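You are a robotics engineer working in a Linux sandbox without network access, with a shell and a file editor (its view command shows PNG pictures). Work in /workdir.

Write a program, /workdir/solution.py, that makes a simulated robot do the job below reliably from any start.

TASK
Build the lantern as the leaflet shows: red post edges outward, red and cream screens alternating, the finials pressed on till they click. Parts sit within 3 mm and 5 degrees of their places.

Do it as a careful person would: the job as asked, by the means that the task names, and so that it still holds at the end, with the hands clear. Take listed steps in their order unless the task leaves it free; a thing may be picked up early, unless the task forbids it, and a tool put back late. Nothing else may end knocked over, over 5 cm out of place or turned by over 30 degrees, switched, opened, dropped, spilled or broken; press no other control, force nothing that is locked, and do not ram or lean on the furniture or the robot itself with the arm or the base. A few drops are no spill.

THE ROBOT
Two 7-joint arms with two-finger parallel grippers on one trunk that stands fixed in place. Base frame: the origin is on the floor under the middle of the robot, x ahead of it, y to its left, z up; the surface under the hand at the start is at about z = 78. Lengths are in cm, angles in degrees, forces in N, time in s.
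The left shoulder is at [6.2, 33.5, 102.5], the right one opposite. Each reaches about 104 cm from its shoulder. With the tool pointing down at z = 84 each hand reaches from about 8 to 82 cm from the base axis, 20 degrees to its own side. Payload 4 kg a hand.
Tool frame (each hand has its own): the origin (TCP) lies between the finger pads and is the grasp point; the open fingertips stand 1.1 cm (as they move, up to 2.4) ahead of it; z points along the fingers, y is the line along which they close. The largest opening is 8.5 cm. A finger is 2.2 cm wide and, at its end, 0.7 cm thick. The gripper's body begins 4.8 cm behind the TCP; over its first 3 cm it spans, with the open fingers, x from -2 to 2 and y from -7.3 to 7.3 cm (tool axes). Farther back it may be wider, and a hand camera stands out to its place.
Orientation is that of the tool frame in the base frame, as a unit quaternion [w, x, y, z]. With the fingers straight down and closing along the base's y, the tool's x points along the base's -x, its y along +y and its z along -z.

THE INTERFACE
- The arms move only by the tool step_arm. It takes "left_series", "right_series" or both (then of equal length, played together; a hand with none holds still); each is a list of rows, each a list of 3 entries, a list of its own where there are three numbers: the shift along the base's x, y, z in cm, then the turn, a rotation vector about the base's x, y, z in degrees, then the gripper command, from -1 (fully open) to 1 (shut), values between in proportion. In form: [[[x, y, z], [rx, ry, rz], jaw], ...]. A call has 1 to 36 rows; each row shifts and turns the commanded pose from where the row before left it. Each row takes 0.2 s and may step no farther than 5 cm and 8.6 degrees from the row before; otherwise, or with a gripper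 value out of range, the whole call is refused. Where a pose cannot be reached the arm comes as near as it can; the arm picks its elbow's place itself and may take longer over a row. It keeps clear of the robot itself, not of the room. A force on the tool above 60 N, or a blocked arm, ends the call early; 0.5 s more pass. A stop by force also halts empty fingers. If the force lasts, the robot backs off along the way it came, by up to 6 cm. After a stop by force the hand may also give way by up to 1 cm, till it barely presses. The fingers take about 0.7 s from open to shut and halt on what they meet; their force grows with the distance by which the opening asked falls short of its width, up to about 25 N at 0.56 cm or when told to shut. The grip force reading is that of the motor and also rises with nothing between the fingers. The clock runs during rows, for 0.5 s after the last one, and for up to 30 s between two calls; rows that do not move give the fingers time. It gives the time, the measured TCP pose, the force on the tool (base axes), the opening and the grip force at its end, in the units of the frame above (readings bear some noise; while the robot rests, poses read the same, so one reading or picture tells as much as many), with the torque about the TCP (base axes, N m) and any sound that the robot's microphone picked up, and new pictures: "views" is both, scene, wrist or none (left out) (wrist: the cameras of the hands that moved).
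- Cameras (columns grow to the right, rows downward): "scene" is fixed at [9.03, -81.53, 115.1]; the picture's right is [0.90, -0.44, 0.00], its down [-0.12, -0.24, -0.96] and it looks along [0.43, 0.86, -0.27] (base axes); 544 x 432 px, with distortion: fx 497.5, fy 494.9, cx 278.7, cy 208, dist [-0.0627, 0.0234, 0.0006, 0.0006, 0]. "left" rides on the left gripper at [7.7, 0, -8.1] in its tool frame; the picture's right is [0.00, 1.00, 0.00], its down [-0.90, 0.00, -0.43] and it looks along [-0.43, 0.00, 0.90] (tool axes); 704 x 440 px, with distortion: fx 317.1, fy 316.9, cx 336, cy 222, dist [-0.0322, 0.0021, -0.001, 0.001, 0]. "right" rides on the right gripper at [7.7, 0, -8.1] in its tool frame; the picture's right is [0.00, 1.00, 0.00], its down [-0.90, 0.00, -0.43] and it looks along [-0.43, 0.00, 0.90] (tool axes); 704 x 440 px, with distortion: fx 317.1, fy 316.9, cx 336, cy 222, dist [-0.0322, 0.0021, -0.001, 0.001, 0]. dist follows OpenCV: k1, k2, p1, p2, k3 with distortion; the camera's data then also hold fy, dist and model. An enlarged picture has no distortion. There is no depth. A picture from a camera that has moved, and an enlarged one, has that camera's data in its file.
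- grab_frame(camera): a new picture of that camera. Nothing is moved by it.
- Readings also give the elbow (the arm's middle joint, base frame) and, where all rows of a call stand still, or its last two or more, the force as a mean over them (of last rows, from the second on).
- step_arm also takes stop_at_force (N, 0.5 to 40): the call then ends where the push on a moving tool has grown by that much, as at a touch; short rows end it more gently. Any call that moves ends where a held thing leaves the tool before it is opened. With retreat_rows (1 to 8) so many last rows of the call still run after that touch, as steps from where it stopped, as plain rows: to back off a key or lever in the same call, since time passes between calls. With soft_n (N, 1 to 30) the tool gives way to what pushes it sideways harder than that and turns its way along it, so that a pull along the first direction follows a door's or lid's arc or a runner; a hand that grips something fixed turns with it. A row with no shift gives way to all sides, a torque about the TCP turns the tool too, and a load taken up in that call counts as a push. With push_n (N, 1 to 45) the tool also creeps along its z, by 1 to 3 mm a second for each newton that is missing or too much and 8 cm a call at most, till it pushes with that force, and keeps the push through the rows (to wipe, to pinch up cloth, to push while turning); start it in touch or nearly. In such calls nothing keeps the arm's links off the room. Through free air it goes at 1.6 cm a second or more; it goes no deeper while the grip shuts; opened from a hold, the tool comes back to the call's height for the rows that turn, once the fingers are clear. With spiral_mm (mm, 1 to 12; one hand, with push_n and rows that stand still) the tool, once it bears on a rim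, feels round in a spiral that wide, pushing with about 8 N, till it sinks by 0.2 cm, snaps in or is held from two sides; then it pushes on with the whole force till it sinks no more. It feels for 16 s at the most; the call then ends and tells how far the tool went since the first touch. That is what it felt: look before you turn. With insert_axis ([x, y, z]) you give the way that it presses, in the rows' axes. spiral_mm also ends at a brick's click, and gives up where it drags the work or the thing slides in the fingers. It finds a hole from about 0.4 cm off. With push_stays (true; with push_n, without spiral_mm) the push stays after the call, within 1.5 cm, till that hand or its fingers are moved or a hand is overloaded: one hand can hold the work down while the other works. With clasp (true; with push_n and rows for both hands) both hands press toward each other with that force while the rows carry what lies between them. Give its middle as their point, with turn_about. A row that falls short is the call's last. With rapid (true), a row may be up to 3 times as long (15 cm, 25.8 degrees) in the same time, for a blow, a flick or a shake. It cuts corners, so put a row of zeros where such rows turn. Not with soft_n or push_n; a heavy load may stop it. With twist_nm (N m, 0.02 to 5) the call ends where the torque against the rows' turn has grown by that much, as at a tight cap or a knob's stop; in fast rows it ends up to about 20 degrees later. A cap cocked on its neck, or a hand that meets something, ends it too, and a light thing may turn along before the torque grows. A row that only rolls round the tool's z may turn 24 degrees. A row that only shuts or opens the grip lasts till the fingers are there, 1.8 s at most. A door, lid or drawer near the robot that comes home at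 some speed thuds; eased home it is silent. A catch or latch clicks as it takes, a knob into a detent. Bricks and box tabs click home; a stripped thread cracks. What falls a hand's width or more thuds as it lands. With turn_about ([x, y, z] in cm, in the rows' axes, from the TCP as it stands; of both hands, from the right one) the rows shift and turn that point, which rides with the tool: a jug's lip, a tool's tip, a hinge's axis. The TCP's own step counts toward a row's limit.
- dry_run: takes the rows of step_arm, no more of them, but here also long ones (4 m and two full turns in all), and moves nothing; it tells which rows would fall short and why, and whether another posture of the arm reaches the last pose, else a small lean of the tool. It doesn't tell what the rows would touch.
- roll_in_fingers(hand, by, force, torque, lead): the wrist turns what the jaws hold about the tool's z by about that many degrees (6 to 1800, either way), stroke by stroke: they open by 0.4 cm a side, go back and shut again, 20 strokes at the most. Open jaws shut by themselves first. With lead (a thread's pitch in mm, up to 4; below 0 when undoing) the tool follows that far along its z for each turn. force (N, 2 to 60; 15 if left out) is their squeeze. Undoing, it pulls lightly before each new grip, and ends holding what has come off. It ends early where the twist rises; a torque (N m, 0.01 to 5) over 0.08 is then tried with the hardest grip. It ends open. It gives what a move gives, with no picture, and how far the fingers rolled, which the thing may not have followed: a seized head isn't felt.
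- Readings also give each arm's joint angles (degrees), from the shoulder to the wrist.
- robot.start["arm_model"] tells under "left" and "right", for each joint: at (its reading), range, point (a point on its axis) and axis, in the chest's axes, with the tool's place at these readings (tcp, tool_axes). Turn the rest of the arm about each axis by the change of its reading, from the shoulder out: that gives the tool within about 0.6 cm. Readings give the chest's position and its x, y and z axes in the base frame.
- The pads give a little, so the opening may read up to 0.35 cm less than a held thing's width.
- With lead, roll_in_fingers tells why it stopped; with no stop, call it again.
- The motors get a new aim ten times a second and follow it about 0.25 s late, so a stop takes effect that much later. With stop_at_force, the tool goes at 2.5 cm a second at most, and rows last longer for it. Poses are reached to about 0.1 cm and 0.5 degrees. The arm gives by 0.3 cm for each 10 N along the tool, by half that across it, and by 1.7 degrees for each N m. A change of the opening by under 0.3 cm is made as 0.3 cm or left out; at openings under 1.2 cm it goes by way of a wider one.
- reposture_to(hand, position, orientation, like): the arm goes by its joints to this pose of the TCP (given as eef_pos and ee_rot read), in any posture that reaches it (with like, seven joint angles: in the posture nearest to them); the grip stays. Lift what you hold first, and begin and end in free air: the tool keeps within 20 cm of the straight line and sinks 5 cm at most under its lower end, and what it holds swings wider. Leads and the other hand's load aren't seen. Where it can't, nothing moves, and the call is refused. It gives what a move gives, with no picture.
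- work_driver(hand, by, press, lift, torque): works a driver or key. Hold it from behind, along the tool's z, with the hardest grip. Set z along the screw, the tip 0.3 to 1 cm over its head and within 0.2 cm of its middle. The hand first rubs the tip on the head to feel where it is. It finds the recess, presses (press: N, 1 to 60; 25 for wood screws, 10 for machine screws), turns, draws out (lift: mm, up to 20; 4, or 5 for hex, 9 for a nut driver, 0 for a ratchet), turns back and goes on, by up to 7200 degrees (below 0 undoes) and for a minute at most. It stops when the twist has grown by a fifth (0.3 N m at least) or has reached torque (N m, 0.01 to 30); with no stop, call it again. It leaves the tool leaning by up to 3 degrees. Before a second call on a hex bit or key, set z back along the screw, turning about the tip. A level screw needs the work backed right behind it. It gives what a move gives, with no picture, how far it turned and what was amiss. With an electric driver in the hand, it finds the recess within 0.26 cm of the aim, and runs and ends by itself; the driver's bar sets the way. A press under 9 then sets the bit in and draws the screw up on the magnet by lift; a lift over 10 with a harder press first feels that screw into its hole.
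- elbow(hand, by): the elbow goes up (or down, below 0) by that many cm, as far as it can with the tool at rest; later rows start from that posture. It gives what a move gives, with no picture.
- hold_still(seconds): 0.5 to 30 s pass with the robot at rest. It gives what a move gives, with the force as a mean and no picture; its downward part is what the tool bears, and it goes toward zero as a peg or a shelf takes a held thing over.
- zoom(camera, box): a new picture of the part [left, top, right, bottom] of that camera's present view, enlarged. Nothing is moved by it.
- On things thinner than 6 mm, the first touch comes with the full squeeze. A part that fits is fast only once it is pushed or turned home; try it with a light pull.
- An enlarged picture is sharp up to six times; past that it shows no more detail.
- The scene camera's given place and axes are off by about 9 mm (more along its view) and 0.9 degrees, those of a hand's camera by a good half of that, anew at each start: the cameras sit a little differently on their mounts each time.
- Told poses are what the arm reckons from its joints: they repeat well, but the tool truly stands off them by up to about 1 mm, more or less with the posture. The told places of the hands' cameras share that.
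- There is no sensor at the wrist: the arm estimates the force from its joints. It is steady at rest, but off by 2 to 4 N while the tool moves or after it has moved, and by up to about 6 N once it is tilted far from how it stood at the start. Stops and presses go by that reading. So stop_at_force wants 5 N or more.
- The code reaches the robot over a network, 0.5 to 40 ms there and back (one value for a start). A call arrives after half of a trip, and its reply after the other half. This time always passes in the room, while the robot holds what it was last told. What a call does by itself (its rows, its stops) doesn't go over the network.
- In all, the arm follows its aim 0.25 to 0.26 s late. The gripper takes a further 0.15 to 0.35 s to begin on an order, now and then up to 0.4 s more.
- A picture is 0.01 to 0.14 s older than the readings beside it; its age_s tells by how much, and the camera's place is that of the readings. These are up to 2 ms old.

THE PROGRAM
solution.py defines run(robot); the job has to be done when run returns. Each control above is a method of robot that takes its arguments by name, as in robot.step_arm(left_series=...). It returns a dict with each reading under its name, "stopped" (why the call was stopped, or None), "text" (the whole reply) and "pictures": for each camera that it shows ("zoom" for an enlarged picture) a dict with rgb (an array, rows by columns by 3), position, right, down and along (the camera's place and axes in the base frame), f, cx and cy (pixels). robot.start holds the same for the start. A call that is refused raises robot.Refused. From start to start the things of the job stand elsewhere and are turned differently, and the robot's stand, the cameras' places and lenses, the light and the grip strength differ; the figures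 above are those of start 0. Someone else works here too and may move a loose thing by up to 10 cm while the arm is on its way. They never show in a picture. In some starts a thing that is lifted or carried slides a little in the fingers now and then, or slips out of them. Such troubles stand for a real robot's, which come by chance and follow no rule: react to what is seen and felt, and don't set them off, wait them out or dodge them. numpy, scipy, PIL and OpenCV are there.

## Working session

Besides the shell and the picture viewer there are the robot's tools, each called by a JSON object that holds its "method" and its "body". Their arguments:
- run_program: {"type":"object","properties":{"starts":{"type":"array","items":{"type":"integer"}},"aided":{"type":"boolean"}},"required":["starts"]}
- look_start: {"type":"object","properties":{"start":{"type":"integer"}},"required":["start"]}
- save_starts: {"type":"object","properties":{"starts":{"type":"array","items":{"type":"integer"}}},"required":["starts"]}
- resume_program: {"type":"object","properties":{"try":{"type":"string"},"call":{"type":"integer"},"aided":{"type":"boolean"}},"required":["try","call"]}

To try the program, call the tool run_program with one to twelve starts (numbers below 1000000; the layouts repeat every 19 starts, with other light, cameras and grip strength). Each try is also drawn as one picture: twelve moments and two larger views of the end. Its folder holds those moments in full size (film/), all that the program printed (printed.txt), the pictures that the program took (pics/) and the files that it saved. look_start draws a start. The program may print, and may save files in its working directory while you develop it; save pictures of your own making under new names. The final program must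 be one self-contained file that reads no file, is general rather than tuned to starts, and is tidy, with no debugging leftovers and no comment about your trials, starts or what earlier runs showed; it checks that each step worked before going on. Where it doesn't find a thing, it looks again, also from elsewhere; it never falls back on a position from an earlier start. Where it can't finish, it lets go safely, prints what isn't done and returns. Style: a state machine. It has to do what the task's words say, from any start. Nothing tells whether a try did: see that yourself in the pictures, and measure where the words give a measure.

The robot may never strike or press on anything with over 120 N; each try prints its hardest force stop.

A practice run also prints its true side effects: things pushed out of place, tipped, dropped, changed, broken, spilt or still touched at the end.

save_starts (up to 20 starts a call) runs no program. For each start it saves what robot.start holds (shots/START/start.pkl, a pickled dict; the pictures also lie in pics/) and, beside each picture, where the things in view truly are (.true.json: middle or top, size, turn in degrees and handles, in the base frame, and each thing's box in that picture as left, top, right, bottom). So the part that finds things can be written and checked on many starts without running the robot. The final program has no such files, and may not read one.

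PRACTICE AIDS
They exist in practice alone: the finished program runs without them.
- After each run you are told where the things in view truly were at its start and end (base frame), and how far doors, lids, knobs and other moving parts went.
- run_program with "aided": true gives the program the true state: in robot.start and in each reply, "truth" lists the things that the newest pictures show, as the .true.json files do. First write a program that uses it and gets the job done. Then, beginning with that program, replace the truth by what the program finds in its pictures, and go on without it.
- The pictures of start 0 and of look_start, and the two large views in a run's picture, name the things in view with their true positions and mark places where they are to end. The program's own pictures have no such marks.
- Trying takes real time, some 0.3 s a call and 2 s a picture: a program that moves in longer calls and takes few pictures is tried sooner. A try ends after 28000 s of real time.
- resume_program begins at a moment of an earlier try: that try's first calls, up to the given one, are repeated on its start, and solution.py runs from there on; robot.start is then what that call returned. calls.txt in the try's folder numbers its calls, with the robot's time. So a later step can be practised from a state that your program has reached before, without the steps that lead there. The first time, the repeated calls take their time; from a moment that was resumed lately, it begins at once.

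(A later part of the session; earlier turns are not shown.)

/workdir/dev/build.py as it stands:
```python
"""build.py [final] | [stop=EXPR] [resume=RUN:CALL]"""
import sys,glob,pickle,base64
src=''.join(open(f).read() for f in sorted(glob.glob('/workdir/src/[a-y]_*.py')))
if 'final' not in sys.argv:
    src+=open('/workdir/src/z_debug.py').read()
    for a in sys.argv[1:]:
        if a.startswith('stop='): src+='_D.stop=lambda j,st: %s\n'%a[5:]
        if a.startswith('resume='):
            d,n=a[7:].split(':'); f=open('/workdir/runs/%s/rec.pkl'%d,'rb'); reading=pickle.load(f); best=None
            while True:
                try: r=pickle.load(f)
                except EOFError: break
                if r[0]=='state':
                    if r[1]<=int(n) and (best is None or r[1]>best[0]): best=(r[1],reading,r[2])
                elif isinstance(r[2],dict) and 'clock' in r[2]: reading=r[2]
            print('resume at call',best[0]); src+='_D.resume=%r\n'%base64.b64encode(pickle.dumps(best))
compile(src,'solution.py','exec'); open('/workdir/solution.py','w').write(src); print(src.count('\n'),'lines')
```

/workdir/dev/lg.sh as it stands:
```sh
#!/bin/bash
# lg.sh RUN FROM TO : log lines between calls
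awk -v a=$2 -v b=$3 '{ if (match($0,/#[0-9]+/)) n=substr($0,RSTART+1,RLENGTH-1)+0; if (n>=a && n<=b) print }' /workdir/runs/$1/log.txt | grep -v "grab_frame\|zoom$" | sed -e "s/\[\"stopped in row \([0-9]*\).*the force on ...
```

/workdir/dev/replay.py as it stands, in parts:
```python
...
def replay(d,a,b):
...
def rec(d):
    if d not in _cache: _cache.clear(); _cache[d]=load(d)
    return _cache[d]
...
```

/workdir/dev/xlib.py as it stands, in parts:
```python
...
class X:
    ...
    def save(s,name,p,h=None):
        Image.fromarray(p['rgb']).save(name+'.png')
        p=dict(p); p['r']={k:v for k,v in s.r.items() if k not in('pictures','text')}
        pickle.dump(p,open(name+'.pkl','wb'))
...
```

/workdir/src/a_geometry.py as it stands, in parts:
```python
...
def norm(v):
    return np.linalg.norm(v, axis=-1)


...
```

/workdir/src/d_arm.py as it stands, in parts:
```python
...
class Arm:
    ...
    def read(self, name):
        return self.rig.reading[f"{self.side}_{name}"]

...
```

```bash
cd /workdir; ls runs/015_start16 runs/015_start16/pics | head -80; cat runs/015_start16/printed.txt | tail; sed -n 1,80p dev/replay.py
```

```text
runs/015_start16:
calls.txt
film
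film.png
log.txt
pics
printed.txt
rec.pkl
solution.py

runs/015_start16/pics:
000_left.json
000_left.png
000_right.json
000_right.png
000_scene.json
000_scene.png
006_right.json
006_right.png
009_left.json
009_left.png
015_right.json
015_right.png
019_right.json
019_right.png
022_right.json
022_right.png
026_right.json
026_right.png
032_left.json
032_left.png
036_left.json
036_left.png
039_left.json
039_left.png
043_left.json
043_left.png
050_left.json
050_left.png
051_zoom.json
051_zoom.png
052_zoom.json
052_zoom.png
053_zoom.json
053_zoom.png
054_zoom.json
054_zoom.png
055_zoom.json
055_zoom.png
056_zoom.json
056_zoom.png
057_zoom.json
057_zoom.png
063_left.json
063_left.png
064_zoom.json
064_zoom.png
073_left.json
073_left.png
074_zoom.json
074_zoom.png
083_left.json
083_left.png
084_zoom.json
084_zoom.png
085_right.json
085_right.png
086_zoom.json
086_zoom.png
095_left.json
095_left.png
096_zoom.json
096_zoom.png
097_zoom.json
097_zoom.png
106_left.json
106_left.png
107_zoom.json
107_zoom.png
108_zoom.json
insert: the candle does not go in
insert: the candle does not go in
insert: the candle does not go in
insert: the candle does not go in
insert: the candle does not go in
insert: the candle does not go in
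insert: the candle does not go in
not done: candle not in place, post not in place, post not in place, post not in place, post not in place, post not in place, post not in place, red screen not in place, red screen not in place, red screen not in place, cream screen not in place, cream screen not in place, cream screen not in place, ring not in place, finial not in place, finial not in place, finial not in place, finial not in place, finial not in place, finial not in place
"""replay.py RUN FROM TO [k] : replays a recorded run offline from the last saved state before call FROM; draws all fits made between calls FROM..TO"""
import sys,glob,pickle,os,numpy as np
from PIL import Image
exec(open('/workdir/dev/vl.py').read())
exec(compile(open('/workdir/src/z_debug.py').read(),'z_debug','exec'))
def load(d):
    f=open('/workdir/runs/%s/rec.pkl'%d,'rb'); start=pickle.load(f); calls={}; states=[]; n=0
    while True:
        try: r=pickle.load(f)
        except Exception: break
        if r[0]=='state': states.append(r[1:])
        elif r[0]=='resume': n=r[1]; calls[n]=('x',{},r[2][0]); states.append((n,r[2][1]))
        else: n+=1; calls[n]=r
    return start,calls,states
class End(BaseException): pass
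class Fake:
    class Refused(Exception): pass
    def __init__(s,d,start,calls,last): s.d,s.start,s.calls,s.last=d,start,calls,last
    def __getattr__(s,name):
        def f(**a):
            n=_D.n
            if n>s.last or n not in s.calls: raise End
            nm,_,r=s.calls[n]
            if nm!=name: print('DIVERGED at',n,name,'vs',nm); raise End
            if isinstance(r,str): raise s.Refused(r)
            r=dict(r); r['pictures']={k:dict(v,rgb=cv2.imdecode(np.frombuffer(v['rgb'],'uint8'),1)) for k,v in r['pictures'].items()}
            return r
        return f
def job_at(d,n,last=1e9):
    start,calls,states=load(d); robot=Fake(d,start,calls,last); ok=[s for s in states if s[0]<=n]
    if not ok: _D.n=0; job=Job(robot); st=State.SURVEY
    else:
        _D.n,blob=ok[-1]; job=Job.__new__(Job); job.rig=Rig(robot)
        job.rig.reading=[calls[k][2] for k in sorted(calls) if k<=_D.n and isinstance(calls[k][2],dict) and 'clock' in calls[k][2]][-1]; st=_restore(job,blob)
    _D.job=job; return job,st
def replay(d,a,b):
    job,st=job_at(d,a,b); out=[]
    _D.hook=lambda t,s,views,others: out.append((_D.n,t,s,views,others)) if _D.n>=a else None
    first=Job.survey
    if st is not State.SURVEY:
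        def once(self): Job.survey=first; return st
        Job.survey=once
    try: job.run()
    except End: pass
    return job,out
_D.log=open('/tmp/replay.txt','w')
if __name__=='__main__' and len(sys.argv)>3 and sys.argv[0].endswith('replay.py'):
    job,out=replay(sys.argv[1],int(sys.argv[2]),int(sys.argv[3])); ims=[];labels=[]
    pick=eval(sys.argv[4]) if len(sys.argv)>4 else None
    for i,(n,t,s,views,others) in enumerate(out):
        print(i,n,_nm(t),round(s,2),_ps(t.pose))
        if pick is None or i in pick:
            for v in views[-2:]: ims.append(draw(v,[t],others)); labels.append('%d #%d %s %.2f'%(i,n,_nm(t),s))
    sheet(ims[:8],2,labels=labels)
_cache={}
def rec(d):
    if d not in _cache: _cache.clear(); _cache[d]=load(d)
    return _cache[d]
def reading_at(d,n):
    start,calls,_=rec(d); return ([start]+[calls[k][2] for k in sorted(calls) if k<=n and isinstance(calls[k][2],dict) and 'clock' in calls[k][2]])[-1]
def state_at(d,n):
    start,calls,states=rec(d); job=Job.__new__(Job); job.rig=Rig(Fake(d,start,calls,0)); job.rig.reading=reading_at(d,n)
    _restore(job,[s for s in states if s[0]<=n][-1][1]); _D.job=job; return job
def view_at(job,d,n):
    name,a,r=rec(d)[1][n]; keep=job.rig.reading; job.rig.reading=reading_at(d,n); p=list(r['pictures'].values())[0]
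    v=job.arms[a['camera']].view_of(dict(p,rgb=cv2.imdecode(np.frombuffer(p['rgb'],'uint8'),1))); job.rig.reading=keep; v.side=a['camera']; v.n=n; v.truth=r.get('truth'); return v
def pics_after(job,d,n):
    """the pictures taken after call n up to the next move"""
    calls=rec(d)[1]; out=[]; n+=1
    while n in calls and calls[n][0] in ('grab_frame','zoom'): out.append(view_at(job,d,n)); n+=1
    return out
def aligns(d,kind=''):
    return [(int(m[1]),m[2]) for m in re.finditer(r'== ALIGN #(\d+) \S+ \S+ (.*?) *\n',open('/workdir/runs/%s/log.txt'%d).read()) if kind in m[2]]
def true_of(thing,views):
    key={'CANDLE':'candle','FINIAL':'finial','POST':'post','SCREEN':'screen','RING':'ring','BASE':'base'}[_nm(thing)]
    m={'POST':thing.pose@[-.13,0,6.25],'FINIAL':thing.pose@[0,0,1.235]}.get(_nm(thing),thing.middle)
    c=[a for v in views for a in (v.truth or []) if key in a['name']]
    if not c: return None,None
    a=min(c,key=lambda a:norm(np.array(a['centre'])-m)); d=np.array(a['centre'])-m
    return (d,a) if norm(d)<3 else (None,None)
```

```bash
cd /workdir; cat dev/mont.py; cd runs/015_start16/pics; rm -f /tmp/a.png; python3 -c "
from PIL import Image
fs=['073_left.png','074_zoom.png','085_right.png','086_zoom.png']
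ims=[Image.open(f).convert('RGB').resize((704,440)) for f in fs]
S=Image.new('RGB',(1408,880))
for i,m in enumerate(ims): S.paste(m,(i%2*704,i//2*440))
S.save('/tmp/a.png')"; sed -n 50,70p ../calls.txt | cut -c1-200
```

```text
import sys
from PIL import Image, ImageDraw
import numpy as np
def mont(files,out,cols=2,w=704,gamma=0.7):
    ims=[]
    for f in files:
        im=Image.open(f).convert('RGB')
        if im.size[0]!=w: im=im.resize((w,int(im.size[1]*w/im.size[0])))
        im=Image.fromarray((255*(np.array(im)/255.)**gamma).astype('uint8'))
        ImageDraw.Draw(im).text((3,3),f.split('/')[-1][:-4],fill=(0,255,255)); ims.append(im)
    h=max(i.size[1] for i in ims)
    M=Image.new('RGB',(w*cols,h*((len(ims)+cols-1)//cols)))
    for i,im in enumerate(ims): M.paste(im,((i%cols)*w,(i//cols)*h))
    M.save(out)
if __name__=='__main__':
    a=sys.argv[1:]
    d=a[3]
    mont([(d+'/'+n+('' if n.endswith('.png') else '.png')) if d!='-' else n for n in a[4:]],a[0],int(a[1]),int(a[2]))
50 83.6 s step_arm
51 84.3 s step_arm
52 84.3 s grab_frame
53 84.3 s zoom
54 85.8 s step_arm
55 89.3 s step_arm
56 90.9 s step_arm
57 93.0 s step_arm
58 93.0 s dry_run
59 96.5 s step_arm
60 96.5 s grab_frame
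61 96.6 s zoom
62 97.7 s step_arm
63 99.0 s step_arm
64 100.7 s step_arm
65 102.2 s step_arm
66 103.3 s step_arm
67 103.3 s dry_run
68 104.2 s step_arm
69 104.2 s grab_frame
70 104.3 s zoom
```

View /tmp/a.png

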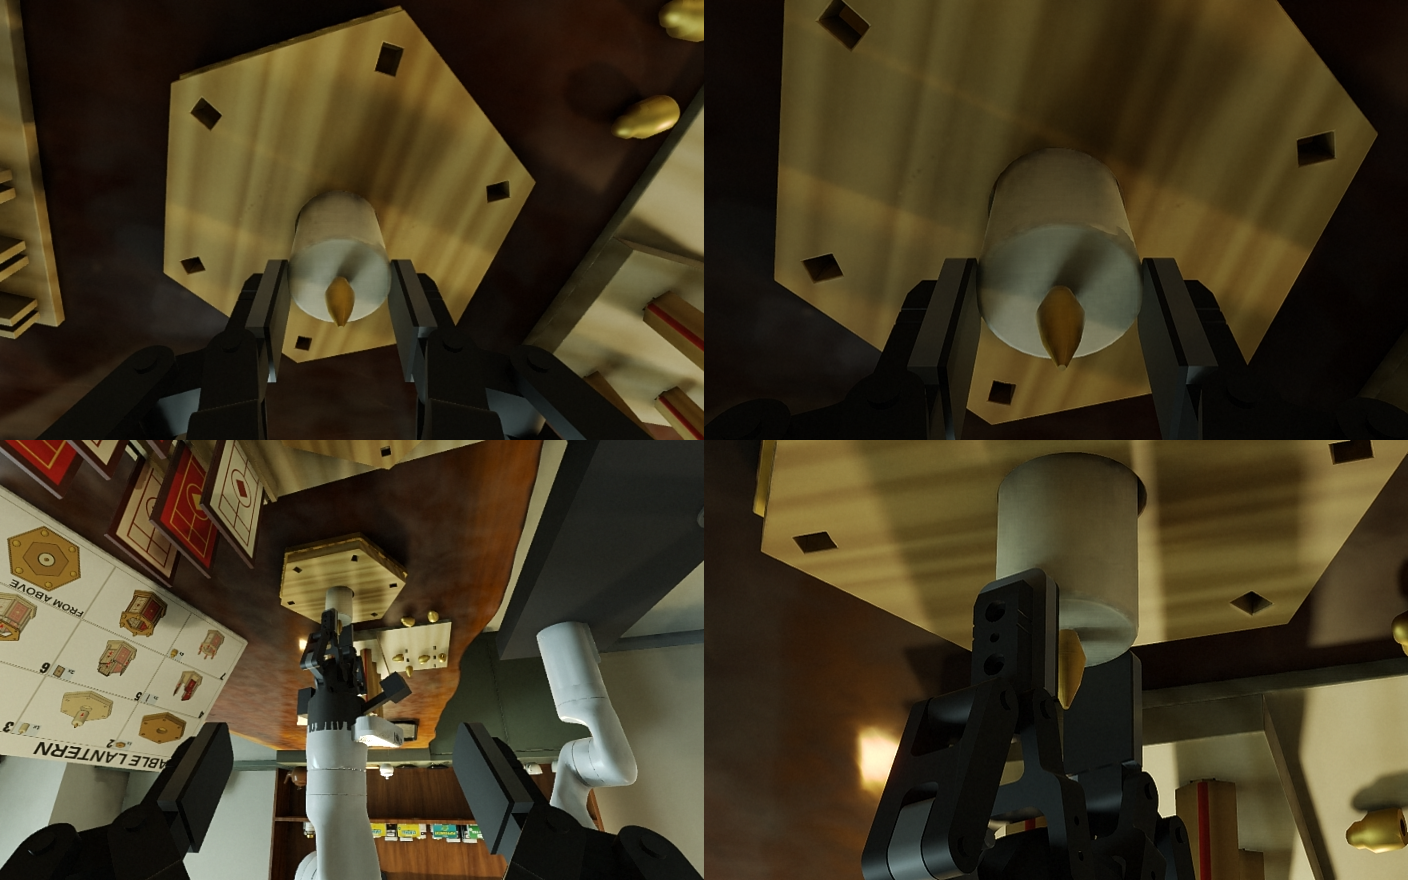

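```bash
cd /workdir; dev/lg.sh 015_start17 262 310 260 | head -90
```

```text
  #262 t394 step r 2 f8.0 [43.61, -13.05, 106.39] F [1.3, -1.3, 0.9] o 0.4 
      lower [] h 14.83 foot [-0.02  0.02]
  #263 t400 step r 25 f6.0 [43.7, -13.07, 102.63] F [-0.7, -0.2, 1.4] o 0.4 
      lower [] h 11.07 foot [0.07 0.  ]
  #264 t406 step r 20 f8.0 [43.63, -13.09, 91.57] F [-1.6, -0.5, 1.5] o 0.4 STOP20
      lower [] h 0.01 foot [ 0.   -0.02]
      refit_base [0.72] (True, 'BASE [46.79 -6.83 80.7 ] az-27 ln0.0 ERR[-0.01  0.07  0.05] tyaw93.0 ttilt0')
  #266 t408 step r 1  [43.65, -13.09, 91.56] F [-1.4, -0.4, 1.1] o 2.4 
  #267 t409 step r 4  [43.72, -13.07, 98.58] F [-0.7, -1.2, -0.6] o 2.4 
== CHECK #267 t409 real592 red screen@-90 
      is_seated [0.94] ('red screen', True_)
== NEXT #268 t409 real593 red screen@-90 
== CHOOSE #268 t409 real593 cream screen@90 
== TAKE #268 t409 real593 cream screen@90 SCREEN [ 51.3  -27.37  78.81] az1 ln0.0 ERR[-0.   -0.07  0.01] tyaw-89.0 ttilt0 tool [ 51.29 -27.37  89.62] fingers [ 0. -0. -1.] cost 0.0 direct True
  #270 t413 step r 18  [51.29, -27.37, 96.58] F [-1.3, -1.3, 0.8] o 2.4 
      confirm [0.93] SCREEN [ 51.31 -27.15  78.81] az1 ln0.1 ERR[0.01 0.15 0.01] tyaw-89.0 ttilt0 moved [ 0.    0.22 -0.  ]
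  #273 t415 step r 5  [51.34, -27.12, 93.61] F [0.1, -1.3, 2.7] o 2.4 
  #274 t418 step r 8 f8.0 [51.37, -27.15, 89.59] F [-0.9, -1.2, 0.5] o 2.4 
  #275 t419 step r 1  [51.36, -27.15, 89.58] F [-1.0, -1.8, 0.5] o 0.4 
  #276 t421 step r 6 f25 [51.34, -27.14, 92.55] F [-0.1, -1.4, -0.4] o 0.35 
== CARRY #276 t421 real605 cream screen@90 
  #278 t426 step r 21  [50.78, -0.98, 107.42] F [-4.7, 1.0, 13.9] o 0.4 
!! SETBACK the right hand fell short
== RECOVER #278 t426 real611 cream screen@90 
== CARRY #278 t426 real611 cream screen@90 
  #280 t427 step r 2  [50.72, -1.01, 107.34] F [-3.9, 0.4, 12.7] o 0.4 
!! SETBACK the right hand fell short
== RECOVER #280 t427 real613 cream screen@90 
== CARRY #280 t427 real613 cream screen@90 
  #282 t428 step r 2  [50.73, -1.0, 107.31] F [-3.7, 0.4, 12.4] o 0.4 
!! SETBACK the right hand fell short
== RECOVER #282 t428 real615 cream screen@90 
== CARRY #282 t428 real615 cream screen@90 
  #284 t429 step r 2  [50.71, -1.01, 107.31] F [-3.5, 0.1, 11.4] o 0.4 
!! SETBACK the right hand fell short
== RECOVER #284 t429 real617 cream screen@90 
== CARRY #284 t429 real617 cream screen@90 
  #286 t430 step r 2  [50.73, -1.0, 107.3] F [-3.8, -0.3, 11.8] o 0.4 
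!! SETBACK the right hand fell short
== RECOVER #286 t430 real619 cream screen@90 
== CARRY #286 t430 real619 cream screen@90 
  #288 t431 step r 2  [50.74, -1.0, 107.29] F [-3.9, 0.1, 11.8] o 0.4 
== ALIGN #288 t431 real621 cream screen@90 
      see_load [0.46] ('SCREEN [50.81 -0.92 96.52] az63 ln0.7 ERR[-2.06 -0.05  2.82] tyaw-29.0 ttilt19', 'slid', ([ 0.06, -0.  , -0.04]), ([-0.02,  0.  ,  0.04]))
      refit_base [0.39, 0.39] (False, 'BASE [46.79 -6.83 80.7 ] az-27 ln0.0 ERR[-0.11 -0.03 -0.55] tyaw93.0 ttilt4')
      refit_base [0.45, 0.51] (True, 'BASE [47.63 -7.41 80.7 ] az-25 ln0.0 ERR[ 0.73 -0.61 -0.55] tyaw93.0 ttilt4')
      refit_base [0.35, 0.39] (True, 'BASE [47.9  -6.71 80.7 ] az-28 ln0.0 ERR[ 1.    0.09 -0.55] tyaw93.0 ttilt4')
== INSERT #292 t431 real633 cream screen@90 
  #293 t436 step r 2  [51.0, -0.4, 107.27] F [-5.9, -0.4, 12.1] o 0.4 
  #294 t438 step r 6 f8.0 [50.88, -0.53, 106.89] F [-4.4, -0.9, 9.3] o 0.4 
      lower [] h 15.42 foot [-0.25  0.17]
  #295 t444 step r 28 f6.0 [50.89, -0.43, 102.82] F [-4.9, 0.6, 4.6] o 0.4 
      lower [] h 11.35 foot [-0.29  0.26]
  #296 t447 step r 6 f30 [50.9, -0.45, 106.43] F [0.0, -0.1, -2.1] o 0.4 
      withdraw [] MISS 1 sunk -0.65 askew False
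== CARRY #296 t447 real657 cream screen@90 
  #298 t448 step r 2  [52.29, -1.2, 106.54] F [-0.7, -1.6, -0.4] o 0.4 
== ALIGN #298 t448 real659 cream screen@90 
      see_load [0.53] ('SCREEN [52.24 -1.16 96.42] az62 ln0.1 ERR[-4.17  1.53  2.42] tyaw-29.0 ttilt45', 'slid', ([ 0.06, -0.01, -0.69]), ([-0.12,  0.  ,  0.13]))
      refit_base [0.25, 0.27] (False, 'BASE [47.9  -6.71 80.7 ] az-28 ln0.0 ERR[-3.1  -4.21  0.05] tyaw54.0 ttilt0')
      refit_base [0.31, 0.33] (False, 'BASE [47.9  -6.71 80.7 ] az-28 ln0.0 ERR[-3.1  -4.21  0.05] tyaw54.0 ttilt0')
  #303 t453 step r 8  [49.6, -9.61, 116.09] F [-1.6, -0.3, -0.7] o 0.4 
      spot_base [0.72] (True, 'BASE [51.  -2.5 80.7] az-6 ln0.0 ERR[-0.   -0.    0.05] tyaw54.0 ttilt0')
!! SETBACK the base had to be found again
== RECOVER #304 t453 real675 cream screen@90 
== CARRY #304 t453 real675 cream screen@90 
  #306 t457 step l 4  [43.91, 24.54, 108.14] F [-1.9, -0.4, 2.0] o 8.51 
  #308 t459 step r 10  [52.92, 4.31, 105.94] F [0.1, -0.8, 0.0] o 0.4 
== ALIGN #308 t459 real683 cream screen@90 
      see_load [0.76] ('SCREEN [52.9   4.31 95.82] az85 ln0.2 ERR[-4.42 -0.09  2.42] tyaw-6.0 ttilt45', 'slid', ([ 0.06, -0.01, -0.69]), ([-0.04,  0.  , -0.12]))
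      refit_base [0.79] (True, 'BASE [50.96 -2.46 80.7 ] az-6 ln0.0 ERR[-0.04  0.04  0.05] tyaw54.0 ttilt0')
== INSERT #310 t459 real685 cream screen@90 
```

```bash
cd /workdir; cat > /tmp/t21.py <<'E'
import sys; sys.argv=['x']
exec(open('dev/replay.py').read())
for d,ns in (('015_start16',(56,57,59,62)),('015_start17',(275,276,278,280))):
    calls=rec(d)[1]
    for n in ns:
        name,a,r=calls[n]; h='left' if 'left_series' in a else 'right'
        print(d,n,r['clock'],r[h+'_eef_pos'],r[h+'_opening'],r[h+'_gripper_force'],r[h+'_wrist_force'],r[h+'_wrist_torque'])
        if n in (59,278): print(np.cumsum([row[0] for row in a[h+'_series']],0))
        print([l for l in r['text'].split('\n') if not l.startswith(('left_','right_','chest','truth'))])
E
python3 /tmp/t21.py; ls runs/015_start17/film
```

```text
015_start16 56 90.9 [32.29, 18.75, 83.7] 4.01 33.4 [0.9, 1.6, -1.9] [-0.36, -0.03, 0.05]
['clock: 90.9', "left joints allow a turn about the tool's z of: [100.0, -360.0]"]
015_start16 57 93.0 [32.31, 18.71, 86.71] 4.01 33.7 [0.5, 1.1, -3.2] [-0.19, -0.06, -0.07]
['clock: 93.0', "left joints allow a turn about the tool's z of: [110.0, -360.0]"]
015_start16 59 96.5 [48.11, -2.04, 87.05] 3.96 34.0 [3.2, 1.1, -1.3] [-0.06, 0.37, -0.07]
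[[  0.01  -0.04   1.69]
 [  0.01  -0.04   3.38]
 [  0.01  -0.04   3.38]
 [  1.    -1.33   3.38]
 [  2.98  -3.92   3.38]
 [  5.45  -7.16   3.38]
 [  7.93 -10.4    3.38]
 [ 10.4  -13.63   3.38]
 [ 12.87 -16.87   3.38]
 [ 14.85 -19.46   3.38]
 [ 15.84 -20.75   3.38]
 [ 15.84 -20.75   3.38]
 [ 15.84 -20.75   1.88]
 [ 15.84 -20.75   0.38]
 [ 15.84 -20.75   0.38]]
['clock: 96.5', "left joints allow a turn about the tool's z of: [90.0, -340.0]"]
015_start16 62 97.7 [48.37, -1.95, 87.04] 3.96 33.8 [-0.5, 1.8, -1.4] [-0.15, 0.17, -0.06]
['clock: 97.7', "left joints allow a turn about the tool's z of: [90.0, -340.0]"]
015_start17 275 419.2 [51.36, -27.15, 89.58] 0.4 39.1 [-1.0, -1.8, 0.5] [0.48, -0.09, 0.21]
['clock: 419.2', "right joints allow a turn about the tool's z of: [320.0, -150.0]"]
015_start17 276 421.3 [51.34, -27.14, 92.55] 0.35 31.1 [-0.1, -1.4, -0.4] [0.37, 0.12, 0.04]
['clock: 421.3', "right joints allow a turn about the tool's z of: [320.0, -150.0]"]
015_start17 278 426.1 [50.78, -0.98, 107.42] 0.4 39.0 [-4.7, 1.0, 13.9] [-0.04, -0.23, 0.02]
[[-0.01  0.01  1.52]
 [-0.01  0.01  4.62]
 [-0.01  0.01  8.49]
 [-0.01  0.01 12.35]
 [-0.01  0.01 15.45]
 [-0.01  0.01 17.  ]
 [-0.01  0.01 17.  ]
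 [-0.03  1.25 17.  ]
 [-0.06  3.72 17.  ]
 [-0.1   6.81 17.  ]
 [-0.14  9.89 17.  ]
 [-0.18 12.98 17.  ]
 [-0.22 16.07 17.  ]
 [-0.26 19.16 17.  ]
 [-0.3  22.25 17.  ]
 [-0.33 24.72 17.  ]
 [-0.35 25.96 17.  ]
 [-0.35 25.96 17.  ]
 [-0.35 25.96 15.5 ]
 [-0.35 25.96 14.  ]
 [-0.35 25.96 14.  ]]
['clock: 426.1', "right joints allow a turn about the tool's z of: [320.0, -70.0]"]
015_start17 280 427.1 [50.72, -1.01, 107.34] 0.4 38.3 [-3.9, 0.4, 12.7] [0.02, -0.05, -0.02]
['clock: 427.1', "right joints allow a turn about the tool's z of: [320.0, -70.0]"]
00_0s.png
01_35s.png
02_76s.png
03_103s.png
04_134s.png
05_193s.png
06_242s.png
07_341s.png
08_421s.png
09_530s.png
10_740s.png
11_802s.png
```

```bash
cd /workdir; rm -f /tmp/a.png; python3 dev/mont.py /tmp/a.png 2 760 runs/015_start17/film 08_421s 09_530s 10_740s 11_802s
```

```text
(no output)
```

View /tmp/a.png

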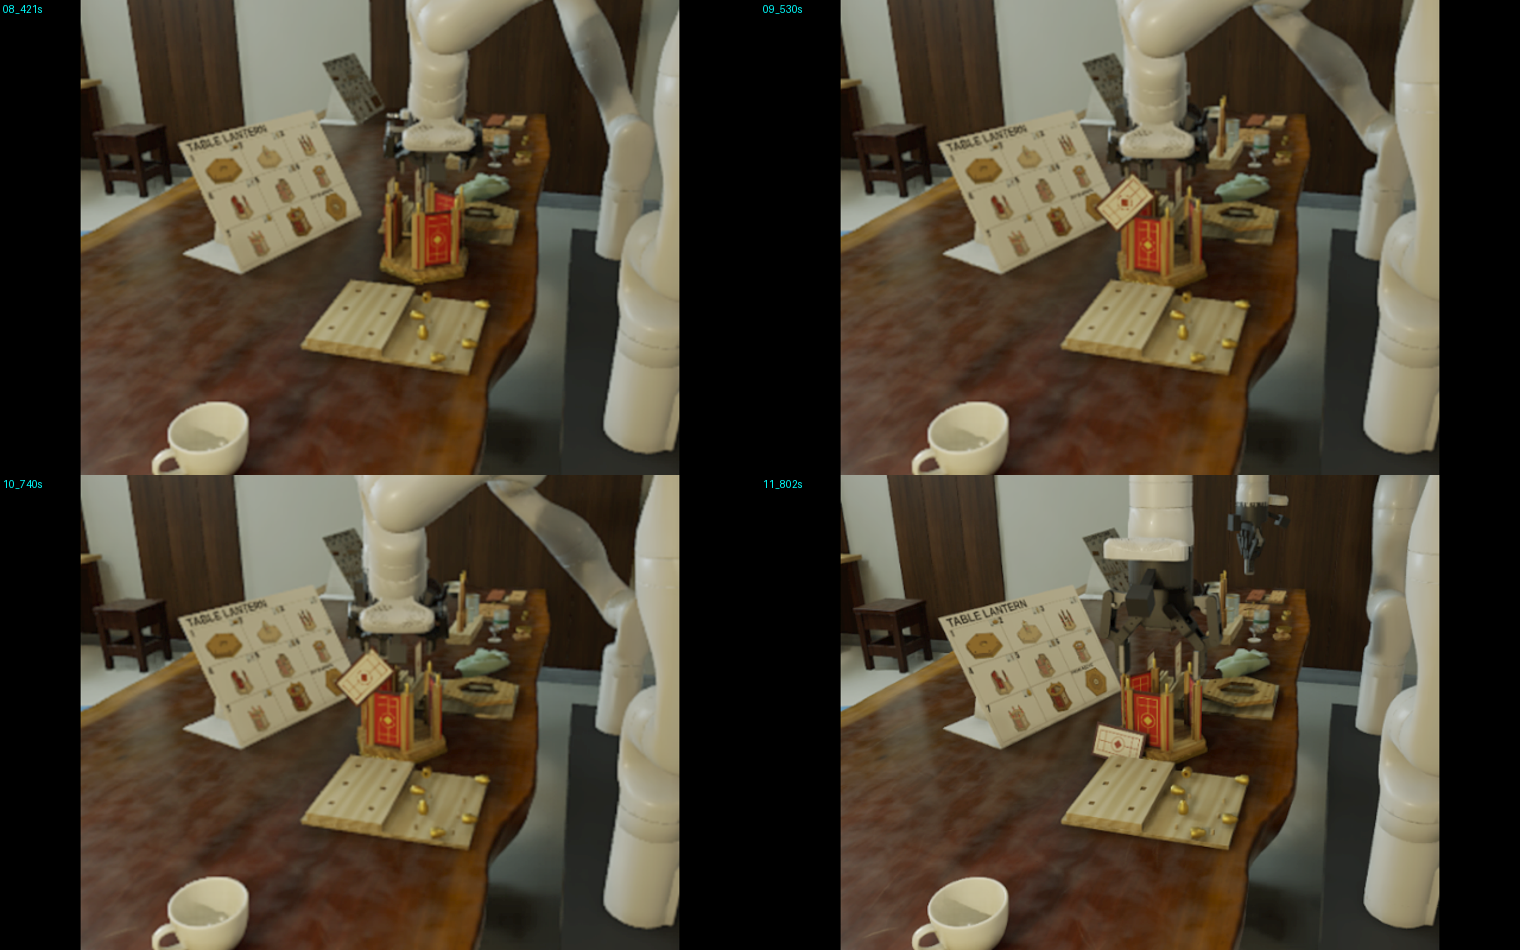

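```bash
cd /workdir; cat > solution.py <<'E'
import numpy as np
def run(robot):
    s=robot.start
    h='right' if s['right_opening']<1 else 'left'
    def show(r,tag):
        t=r.get('truth') or []
        t=t.get('things',[]) if isinstance(t,dict) else t
        p=np.array(r[h+'_eef_pos'])
        near=sorted([a for a in t if 'screen' in a['name'] or 'candle' in a['name']],key=lambda a:np.linalg.norm(np.array(a['centre'][:2])-p[:2]))[:1]
        print(tag,r['clock'],r[h+'_eef_pos'],r[h+'_opening'],r[h+'_gripper_force'],[(a['name'],a['centre'],a.get('tilt')) for a in near],[l for l in r['text'].split('\n') if 'heard' in l])
    show(s,'start')
    for k in range(10):
        rows=[[[0,0,3.5 if k<3 else 0],[0,0,0],1]]*(2 if k==0 else 1)
        r=robot.step_arm(**{h+'_series':rows},views='wrist'); show(r,k)
E
```

```text
(no output)
```

{"method": "resume_program", "body": {"try": "015_start17", "call": 275, "aided": true}}

```text
start 17: the program ran to its end; ended at 427 s after 10 calls; force stops 0; side effects: none; picture: runs/016_start17/film.png
truly, at the start (base frame, cm): lantern base middle [46.8, -6.9, 79.3], turned 93.0 degrees; battery candle middle [37.7, 3.0, 80.0], turned -178.0 degrees; top ring middle [38.9, -32.8, 80.5], turned -89.0 degrees; lantern post middle [48.0, 27.1, 86.7], turned -90.0 degrees; lantern screen middle [51.5, -37.7, 84.7], turned -89.0 degrees; lantern post middle [48.0, 20.1, 86.7], turned -90.0 degrees; lantern screen middle [51.3, -27.3, 84.7], turned -89.0 degrees; lantern post middle [48.0, 13.1, 86.7], turned -90.0 degrees; lantern screen middle [55.8, -27.3, 84.7], turned -89.0 degrees; lantern post middle [55.0, 27.1, 86.7], turned -90.0 degrees; lantern screen middle [56.0, -37.7, 84.7], turned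 -89.0 degrees; lantern post middle [55.0, 20.1, 86.7], turned -90.0 degrees; lantern screen middle [60.5, -37.6, 84.7], turned -89.0 degrees; lantern post middle [55.0, 13.1, 86.7], turned -90.0 degrees; lantern screen middle [60.3, -27.2, 84.7], turned -89.0 degrees; brass finial middle [36.0, 30.0, 79.7], turned -69.0 degrees
truly, at the end (base frame, cm): lantern base middle [46.8, -6.9, 79.3], turned 93.0 degrees; battery candle middle [46.7, -6.8, 83.2], turned -137.0 degrees; top ring middle [38.9, -32.8, 80.5], turned -89.0 degrees; lantern post middle [40.2, -11.2, 87.0], turned -147.0 degrees; lantern screen middle [53.7, -6.5, 86.6], turned -87.0 degrees; lantern post middle [47.2, -14.7, 87.0], turned -87.0 degrees; lantern screen middle [45.6, -27.3, 81.2], turned -90.0 degrees; lantern post middle [53.8, -10.4, 87.0], turned -27.0 degrees; lantern screen middle [43.0, -1.1, 86.6], turned -147.0 degrees; lantern post middle [39.7, -3.3, 87.0], turned 153.0 degrees; lantern screen middle [56.0, -37.7, 84.7], turned -89.0 degrees; lantern post middle [46.3, 1.0, 87.0], turned 93.0 degrees; lantern screen middle [43.7, -13.1, 86.6], turned -27.0 degrees; lantern post middle [53.4, -2.5, 87.0], turned 35.0 degrees; lantern screen middle [60.3, -27.2, 84.7], turned -89.0 degrees; brass finial middle [36.0, 30.0, 79.7], turned -69.0 degrees
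start 419.2 [51.34, -27.13, 89.57] 0.4 39.2 [('lantern screen', [51.4, -27.3, 84.7], 0)] []
0 420.1 [51.35, -27.12, 96.67] 0.0 25.3 [('lantern screen', [50.3, -27.3, 86.6], 15)] []
1 420.6 [51.36, -27.12, 96.91] 0.0 34.6 [('lantern screen', [45.6, -27.3, 81.2], 90)] []
2 421.3 [51.38, -27.13, 100.44] 0.0 34.9 [('lantern screen', [45.6, -27.3, 81.2], 90)] []
3 422.1 [51.35, -27.14, 100.43] 0.0 34.6 [('lantern screen', [45.6, -27.3, 81.2], 90)] []
4 422.8 [51.35, -27.14, 100.42] 0.0 34.4 [('lantern screen', [45.6, -27.3, 81.2], 90)] []
5 423.6 [51.35, -27.14, 100.43] 0.0 34.8 [('lantern screen', [45.6, -27.3, 81.2], 90)] []
6 424.3 [51.35, -27.14, 100.42] 0.0 34.8 [('lantern screen', [45.6, -27.3, 81.2], 90)] []
7 425.0 [51.35, -27.14, 100.42] 0.0 34.9 [('lantern screen', [45.6, -27.3, 81.2], 90)] []
8 425.8 [51.35, -27.14, 100.42] 0.0 34.8 [('lantern screen', [45.6, -27.3, 81.2], 90)] []
9 426.5 [51.35, -27.14, 100.42] 0.0 34.7 [('lantern screen', [45.6, -27.3, 81.2], 90)] []
```

{"method": "resume_program", "body": {"try": "015_start16", "call": 57, "aided": true}}

```text
start 16: the program ran to its end; ended at 100 s after 10 calls; force stops 0; side effects: lan light is still touched; picture: runs/017_start16/film.png
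truly, at the start (base frame, cm): lantern base middle [48.1, -2.1, 79.3], turned -179.0 degrees; battery candle middle [32.1, 18.7, 82.8], turned 37.0 degrees; top ring middle [38.8, -30.0, 80.5], turned -89.0 degrees; lantern post middle [48.0, 32.1, 86.7], turned -90.0 degrees; lantern screen middle [51.4, -34.8, 84.7], turned -89.0 degrees; lantern post middle [48.0, 25.1, 86.7], turned -90.0 degrees; lantern screen middle [51.2, -24.4, 84.7], turned -89.0 degrees; lantern post middle [48.0, 18.1, 86.7], turned -90.0 degrees; lantern screen middle [55.7, -24.3, 84.7], turned -89.0 degrees; lantern post middle [55.0, 32.1, 86.7], turned -90.0 degrees; lantern screen middle [55.9, -34.7, 84.7], turned -89.0 degrees; lantern post middle [55.0, 25.1, 86.7], turned -90.0 degrees; lantern screen middle [60.4, -34.6, 84.7], turned -89.0 degrees; lantern post middle [55.0, 18.1, 86.7], turned -90.0 degrees; lantern screen middle [60.2, -24.2, 84.7], turned -89.0 degrees; brass finial middle [32.2, 28.5, 79.7], turned 87.0 degrees
truly, at the end (base frame, cm): lantern base middle [48.1, -2.1, 79.3], turned -179.0 degrees; battery candle middle [32.1, 18.7, 98.0], turned 39.0 degrees; top ring middle [38.8, -30.0, 80.5], turned -89.0 degrees; lantern post middle [48.0, 32.1, 86.7], turned -90.0 degrees; lantern screen middle [51.4, -34.8, 84.7], turned -89.0 degrees; lantern post middle [48.0, 25.1, 86.7], turned -90.0 degrees; lantern screen middle [51.2, -24.4, 84.7], turned -89.0 degrees; lantern post middle [48.0, 18.1, 86.7], turned -90.0 degrees; lantern screen middle [55.7, -24.3, 84.7], turned -89.0 degrees; lantern post middle [55.0, 32.1, 86.7], turned -90.0 degrees; lantern screen middle [55.9, -34.7, 84.7], turned -89.0 degrees; lantern post middle [55.0,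 25.1, 86.7], turned -90.0 degrees; lantern screen middle [60.4, -34.6, 84.7], turned -89.0 degrees; lantern post middle [55.0, 18.1, 86.7], turned -90.0 degrees; lantern screen middle [60.2, -24.2, 84.7], turned -89.0 degrees; brass finial middle [32.5, 28.5, 79.7], turned -1.0 degrees
start 93.0 [32.32, 18.72, 86.71] 4.01 33.4 [('battery candle', [32.1, 18.7, 85.9], 0)] []
0 93.9 [32.29, 18.79, 93.7] 4.01 0.6 [('battery candle', [32.1, 18.8, 91.5], 1)] []
1 94.6 [32.26, 18.77, 97.22] 3.96 33.6 [('battery candle', [32.1, 18.7, 94.6], 1)] []
2 95.3 [32.27, 18.73, 100.75] 3.96 33.7 [('battery candle', [32.1, 18.7, 98.1], 1)] []
3 96.0 [32.27, 18.74, 100.71] 3.96 33.1 [('battery candle', [32.1, 18.7, 98.0], 1)] []
4 96.8 [32.27, 18.74, 100.71] 3.96 33.2 [('battery candle', [32.1, 18.7, 98.0], 1)] []
5 97.5 [32.27, 18.74, 100.71] 3.96 33.1 [('battery candle', [32.1, 18.7, 98.0], 1)] []
6 98.2 [32.27, 18.74, 100.71] 3.96 33.2 [('battery candle', [32.1, 18.7, 98.0], 1)] []
7 98.9 [32.27, 18.74, 100.71] 3.96 33.9 [('battery candle', [32.1, 18.7, 98.0], 1)] []
8 99.6 [32.27, 18.74, 100.71] 3.96 33.0 [('battery candle', [32.1, 18.7, 98.0], 1)] []
9 100.3 [32.27, 18.74, 100.71] 3.96 33.0 [('battery candle', [32.1, 18.7, 98.0], 1)] []
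```

```bash
cd /workdir; python3 dev/build.py; dev/lg.sh 015_start11 420 452 240; dev/lg.sh 015_start11 535 560 300;  echo; dev/lg.sh 015_start12 386 410 330
```

```text
2406 lines
  #420 t638 step l 8  [35.46, 15.87, 87.62] F [2.6, -0.4, 1.1] o 2.79 
      confirm [0.92] FINIAL [36.82 10.09 79.72] az106 ln90.1 ERR[  4.99 -16.82   0.01] tyaw54.0 ttilt86 moved [-0.21 -0.14  0.02]
  #423 t639 step l 6  [36.56, 13.58, 83.98] F [4.5, 0.2, 2.5] o 2.79 
  #424 t642 step l 7 f8.0 [36.2, 12.31, 81.58] F [5.2, 0.7, 1.2] o 2.79 
  #425 t643 step l 1  [36.2, 12.31, 81.57] F [5.1, 0.7, 1.3] o 1.72 
  #426 t645 step l 6 f25 [36.22, 12.31, 84.54] F [2.3, -0.6, -0.8] o 1.72 
== CARRY #426 t645 real896 finial@180 
  #428 t652 step l 27  [30.72, -10.91, 98.6] F [0.4, -1.7, -2.2] o 1.72 
== ALIGN #428 t652 real905 finial@180 
      see_load [0.96] ('FINIAL [32.06 -9.7  96.29] az-141 ln0.3 ERR[  0.56 -37.81  17.82] tyaw54.0 ttilt86', 'slid', ([-0.06, -0.08, -0.07]), ([0.03, 0.01, 0.19]))
      refit_base [0.64] (True, 'BASE [39.04 -9.13 80.7 ] az9 ln0.0 ERR[-0.16 -0.03  0.05] tyaw-171.0 ttilt0')
      pinned [0.89] [-0.01  0.01  0.  ]
== INSERT #430 t652 real908 finial@180 
  #431 t654 step l 2  [29.8, -11.54, 98.65] F [3.2, -2.0, -2.6] o 1.72 
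  #432 t656 step l 5 f8.0 [29.83, -11.56, 97.83] F [2.2, -2.2, -0.6] o 1.72 
      lower [] h 1.82 foot [ 0.04 -0.02]
  #433 t660 step l 10 f6.0 [29.78, -11.54, 97.37] F [3.0, -1.9, -2.6] o 1.72 
      lower [] h 1.36 foot [-0.01 -0.  ]
  #434 t661 step l 3 f30 [29.78, -11.54, 98.57] F [1.8, -2.8, -4.9] o 1.72 ['left hand out of reach, approached as far as the arm can: row 3 (row 3: the arm would meet the other arm; short by 0.5 cm and 0.0 degrees)']
      withdraw [] MISS 1 sunk 0.38 askew False
== CARRY #434 t661 real917 finial@180 
  #436 t662 step l 2  [30.49, -10.74, 98.93] F [2.6, -2.4, -3.3] o 1.72 
== ALIGN #436 t662 real918 finial@180 
      see_load [0.95] ('FINIAL [31.96 -9.47 96.33] az-141 ln0.2 ERR[  0.46 -37.57  17.86] tyaw54.0 ttilt86', 'slid', ([-0.22, -0.06,  0.2 ]), ([ 0.04, -0.  ,  0.24]))
      refit_base [0.68] (True, 'BASE [39.07 -9.12 80.7 ] az9 ln0.0 ERR[-0.13 -0.02  0.05] tyaw-171.0 ttilt0')
      pinned [0.89] [-0.    0.01  0.  ]
== INSERT #438 t662 real922 finial@180 
  #439 t664 step l 2  [29.86, -11.39, 99.01] F [3.5, -1.2, -1.8] o 1.72 
  #440 t666 step l 5 f8.0 [29.87, -11.3, 98.29] F [4.6, -2.0, -1.6] o 1.72 
      lower [] h 1.99 foot [0.2  0.28]
  #441 t669 step l 11 f6.0 [29.92, -11.33, 97.01] F [2.3, -1.4, -2.2] o 1.72 
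      lower [] h 0.71 foot [0.25 0.25]
  #442 t671 step l 3 f30 [30.16, -11.14, 98.47] F [2.6, -1.3, -5.5] o 1.72 
      withdraw [] MISS 2 sunk 0.01 askew False
== CARRY #442 t671 real931 finial@180 
  #444 t672 step l 2  [30.58, -10.66, 99.15] F [1.2, -1.5, -5.2] o 1.72 
== ALIGN #444 t672 real932 finial@180 
      see_load [0.94] ('FINIAL [31.94 -9.49 96.82] az-141 ln0.3 ERR[  0.44 -37.58  18.35] tyaw54.0 ttilt86', 'slid', ([-0.07, -0.07, -0.07]), ([0.03, 0.  , 0.19]))
      refit_base [0.72] (True, 'BASE [39.07 -9.12 80.7 ] az9 ln0.0 ERR[-0.13 -0.02  0.05] tyaw-171.0 ttilt0')
      pinned [0.88] [0.   0.02 0.  ]
== INSERT #446 t672 real934 finial@180 
  #447 t674 step l 2  [29.95, -11.24, 98.87] F [2.8, -1.4, -2.7] o 1.72 
  #448 t675 step l 6 f8.0 [29.97, -11.23, 98.11] F [2.4, -1.3, -1.5] o 1.72 
      lower [] h 2.08 foot [0.17 0.28]
  #449 t679 step l 12 f6.0 [30.02, -11.19, 96.98] F [0.2, -0.3, 3.1] o 1.72 
      lower [] h 0.95 foot [0.22 0.33]
  #450 t680 step l 3 f30 [30.21, -10.98, 98.35] F [1.6, -1.7, -3.0] o 1.72 
      withdraw [] MISS 3 sunk -0.01 askew False
== CARRY #450 t680 real944 finial@180 
  #452 t681 step l 2  [30.75, -10.58, 99.01] F [2.4, -1.5, -4.4] o 1.72 
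== ALIGN #452 t681 real945 finial@180 
  #535 t782 step l 2  [30.9, -10.58, 99.06] F [1.2, -1.4, -2.6] o 1.72 
== ALIGN #535 t782 real1082 finial@180 
      see_load [0.96] ('FINIAL [32.27 -9.35 96.71] az-141 ln0.4 ERR[  0.77 -37.46  18.24] tyaw54.0 ttilt86', 'slid', ([-0.08, -0.08, -0.03]), ([0.04, 0.  , 0.3 ]))
      refit_base [0.64] (True, 'BASE [39.05 -9.11 80.7 ] az9 ln0.0 ERR[-0.15 -0.01  0.05] tyaw-171.0 ttilt0')
      pinned [0.9] [-0.08  0.06  0.  ]
== INSERT #537 t782 real1085 finial@180 
  #538 t784 step l 3  [29.89, -11.32, 99.09] F [3.7, 0.0, -3.9] o 1.72 
  #539 t786 step l 7 f8.0 [29.91, -11.35, 98.29] F [5.0, -0.7, -2.8] o 1.72 
      lower [] h 2.24 foot [0.13 0.26]
  #540 t790 step l 13 f6.0 [30.01, -11.37, 97.04] F [3.3, -0.5, -1.9] o 1.72 
      lower [] h 0.99 foot [0.23 0.24]
  #541 t791 step l 3 f30 [30.51, -11.05, 98.65] F [2.5, -3.0, -2.8] o 1.72 
      withdraw [] MISS 14 sunk 0.05 askew False
== CARRY #541 t791 real1095 finial@180 
  #543 t792 step l 2  [31.0, -10.48, 99.25] F [1.6, -4.2, -2.0] o 1.72 
!! SETBACK the left hand fell short
== RECOVER #543 t792 real1096 finial@180 
== CARRY #543 t792 real1096 finial@180 
  #545 t793 step l 2  [30.97, -10.51, 99.23] F [1.7, -3.9, -2.1] o 1.72 
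!! SETBACK the left hand fell short
== RECOVER #545 t793 real1097 finial@180 
== CARRY #545 t793 real1097 finial@180 
  #547 t794 step l 2  [30.97, -10.51, 99.24] F [1.8, -3.9, -2.1] o 1.72 
!! SETBACK the left hand fell short
== RECOVER #547 t794 real1098 finial@180 
== CARRY #547 t794 real1098 finial@180 
  #549 t795 step l 2  [30.97, -10.51, 99.24] F [1.7, -3.9, -2.1] o 1.72 
!! SETBACK the left hand fell short
== RECOVER #549 t795 real1099 finial@180 
== CARRY #549 t795 real1099 finial@180 
  #551 t796 step l 2  [30.97, -10.51, 99.24] F [1.6, -4.0, -2.1] o 1.72 
!! SETBACK the left hand fell short
== RECOVER #551 t796 real1100 finial@180 
== CARRY #551 t796 real1100 finial@180 
  #553 t797 step l 2  [30.97, -10.51, 99.24] F [1.8, -3.9, -2.1] o 1.72 
!! SETBACK the left hand fell short
== RECOVER #553 t797 real1101 finial@180 
== CARRY #553 t797 real1101 finial@180 
  #555 t798 step l 2  [30.97, -10.51, 99.24] F [1.8, -3.9, -1.9] o 1.72 
!! SETBACK the left hand fell short
== RECOVER #555 t798 real1102 finial@180 
== FINISH #555 t798 real1102 finial@180 
  #557 t805 step l 25  [35.34, 11.94, 85.12] F [2.3, -0.2, 0.9] o 1.72 
!! SETBACK the left hand fell short

  #386 t607 step l 2  [40.32, 16.5, 84.46] F [0.4, -0.5, 0.9] o 1.73 
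  #387 t610 step l 8 f8.0 [40.4, 16.45, 81.43] F [1.7, 0.8, 3.8] o 1.73 
  #388 t611 step l 1  [40.35, 16.46, 81.31] F [1.1, -0.3, 1.3] o 2.71 
  #389 t612 step l 4  [40.37, 16.44, 88.28] F [1.9, -0.1, 0.9] o 2.71 
== NEXT #389 t612 real837 finial@-120 
== CHOOSE #389 t612 real837 finial@-120 
== TAKE #389 t612 real840 finial@-120 FINIAL [39.86 15.95 79.7 ] az45 ln90.0 ERR[  6.23 -15.48   0.  ] tyaw169.0 ttilt90 tool [41.49 17.58 81.59] fingers [-0.35 -0.35 -0.87] cost 0.3 direct True
  #391 t616 step l 7  [43.97, 20.08, 87.69] F [0.3, 0.4, 0.5] o 2.71 
      confirm [0.89] FINIAL [39.79 15.99 79.72] az46 ln90.3 ERR[  6.15 -15.42   0.02] tyaw169.0 ttilt90 moved [-0.07  0.04  0.02]
  #394 t618 step l 6  [42.33, 18.69, 84.03] F [0.6, -0.5, 2.2] o 2.71 
  #395 t620 step l 7 f8.0 [41.38, 17.71, 81.56] F [0.6, -0.2, 2.2] o 2.71 
  #396 t622 step l 1  [41.37, 17.71, 81.57] F [0.2, -0.1, 2.5] o 1.73 
  #397 t624 step l 6 f25 [41.38, 17.71, 84.55] F [0.1, 0.7, 0.0] o 1.73 
== CARRY #397 t624 real850 finial@-120 
  #398 dry left hand would fall short: row 16, 17, 18, 19, 20, 21, 22, 25 (row 16: joint 1 at its end (1 is at the shoulder); short by 0.6 cm and 2.0 degrees; another posture of the arm reaches the last pose)
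  #399 dry left hand would fall short: row 16, 17, 18, 19, 20, 21, 22, 25, 26, 27 (row 16: joint 1 at its end (1 is at the shoulder); short by 0.3 cm and 1.0 degrees; another posture of the arm reaches the last pose)
  #400 dry left hand would fall short: row 18, 19, 20, 21, 22, 23, 27, 28 (row 18: joint 1 at its end (1 is at the shoulder); short by 2.2 cm and 8.0 degrees; another posture of the arm reaches the last pose)
  #401 t626 step l 8  [41.41, 17.69, 104.55] F [1.4, 0.2, 0.1] o 1.73 
  #402 reposture_to REFUSED reposture_to was refused: it found no way there; nothing moved
!! SETBACK reposture_to was refused: it found no way there; nothing moved
== RECOVER #402 t626 real853 finial@-120 
== CARRY #402 t626 real853 finial@-120 
  #403 dry left hand would fall short: row 8, 9, 10, 11, 12, 13, 14 (row 8: joint 1 at its end (1 is at the shoulder); short by 0.9 cm and 3.0 degrees; another posture of the arm reaches the last pose)
  #404 dry left hand would fall short: row 8, 9, 10, 11, 12, 13, 14, 17 (row 8: joint 1 at its end (1 is at the shoulder); short by 0.6 cm and 2.0 degrees; another posture of the arm reaches the last pose)
  #405 dry left hand would fall short: row 11, 12, 13, 14, 15, 16, 17, 20, 21 (row 11: joint 1 at its end (1 is at the shoulder); short by 0.3 cm and 1.0 degrees; another posture of the arm reaches the last pose)
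  #406 reposture_to REFUSED reposture_to was refused: it found no way there; nothing moved
!! SETBACK reposture_to was refused: it found no way there; nothing moved
== RECOVER #406 t626 real855 finial@-120 
== CARRY #406 t626 real855 finial@-120 
  #407 dry left hand would fall short: row 8, 9, 10, 11, 12, 13, 14 (row 8: joint 1 at its end (1 is at the shoulder); short by 0.9 cm and 3.0 degrees; another posture of the arm reaches the last pose)
  #408 dry left hand would fall short: row 8, 9, 10, 11, 12, 13, 14, 17 (row 8: joint 1 at its end (1 is at the shoulder); short by 0.6 cm and 2.0 degrees; another posture of the arm reaches the last pose)
  #409 dry left hand would fall short: row 11, 12, 13, 14, 15, 16, 17, 20, 21 (row 11: joint 1 at its end (1 is at the shoulder); short by 0.3 cm and 1.0 degrees; another posture of the arm reaches the last pose)
  #410 reposture_to REFUSED reposture_to was refused: it found no way there; nothing moved
!! SETBACK reposture_to was refused: it found no way there; nothing moved
== RECOVER #410 t626 real856 finial@-120 
== CARRY #410 t626 real856 finial@-120 
```

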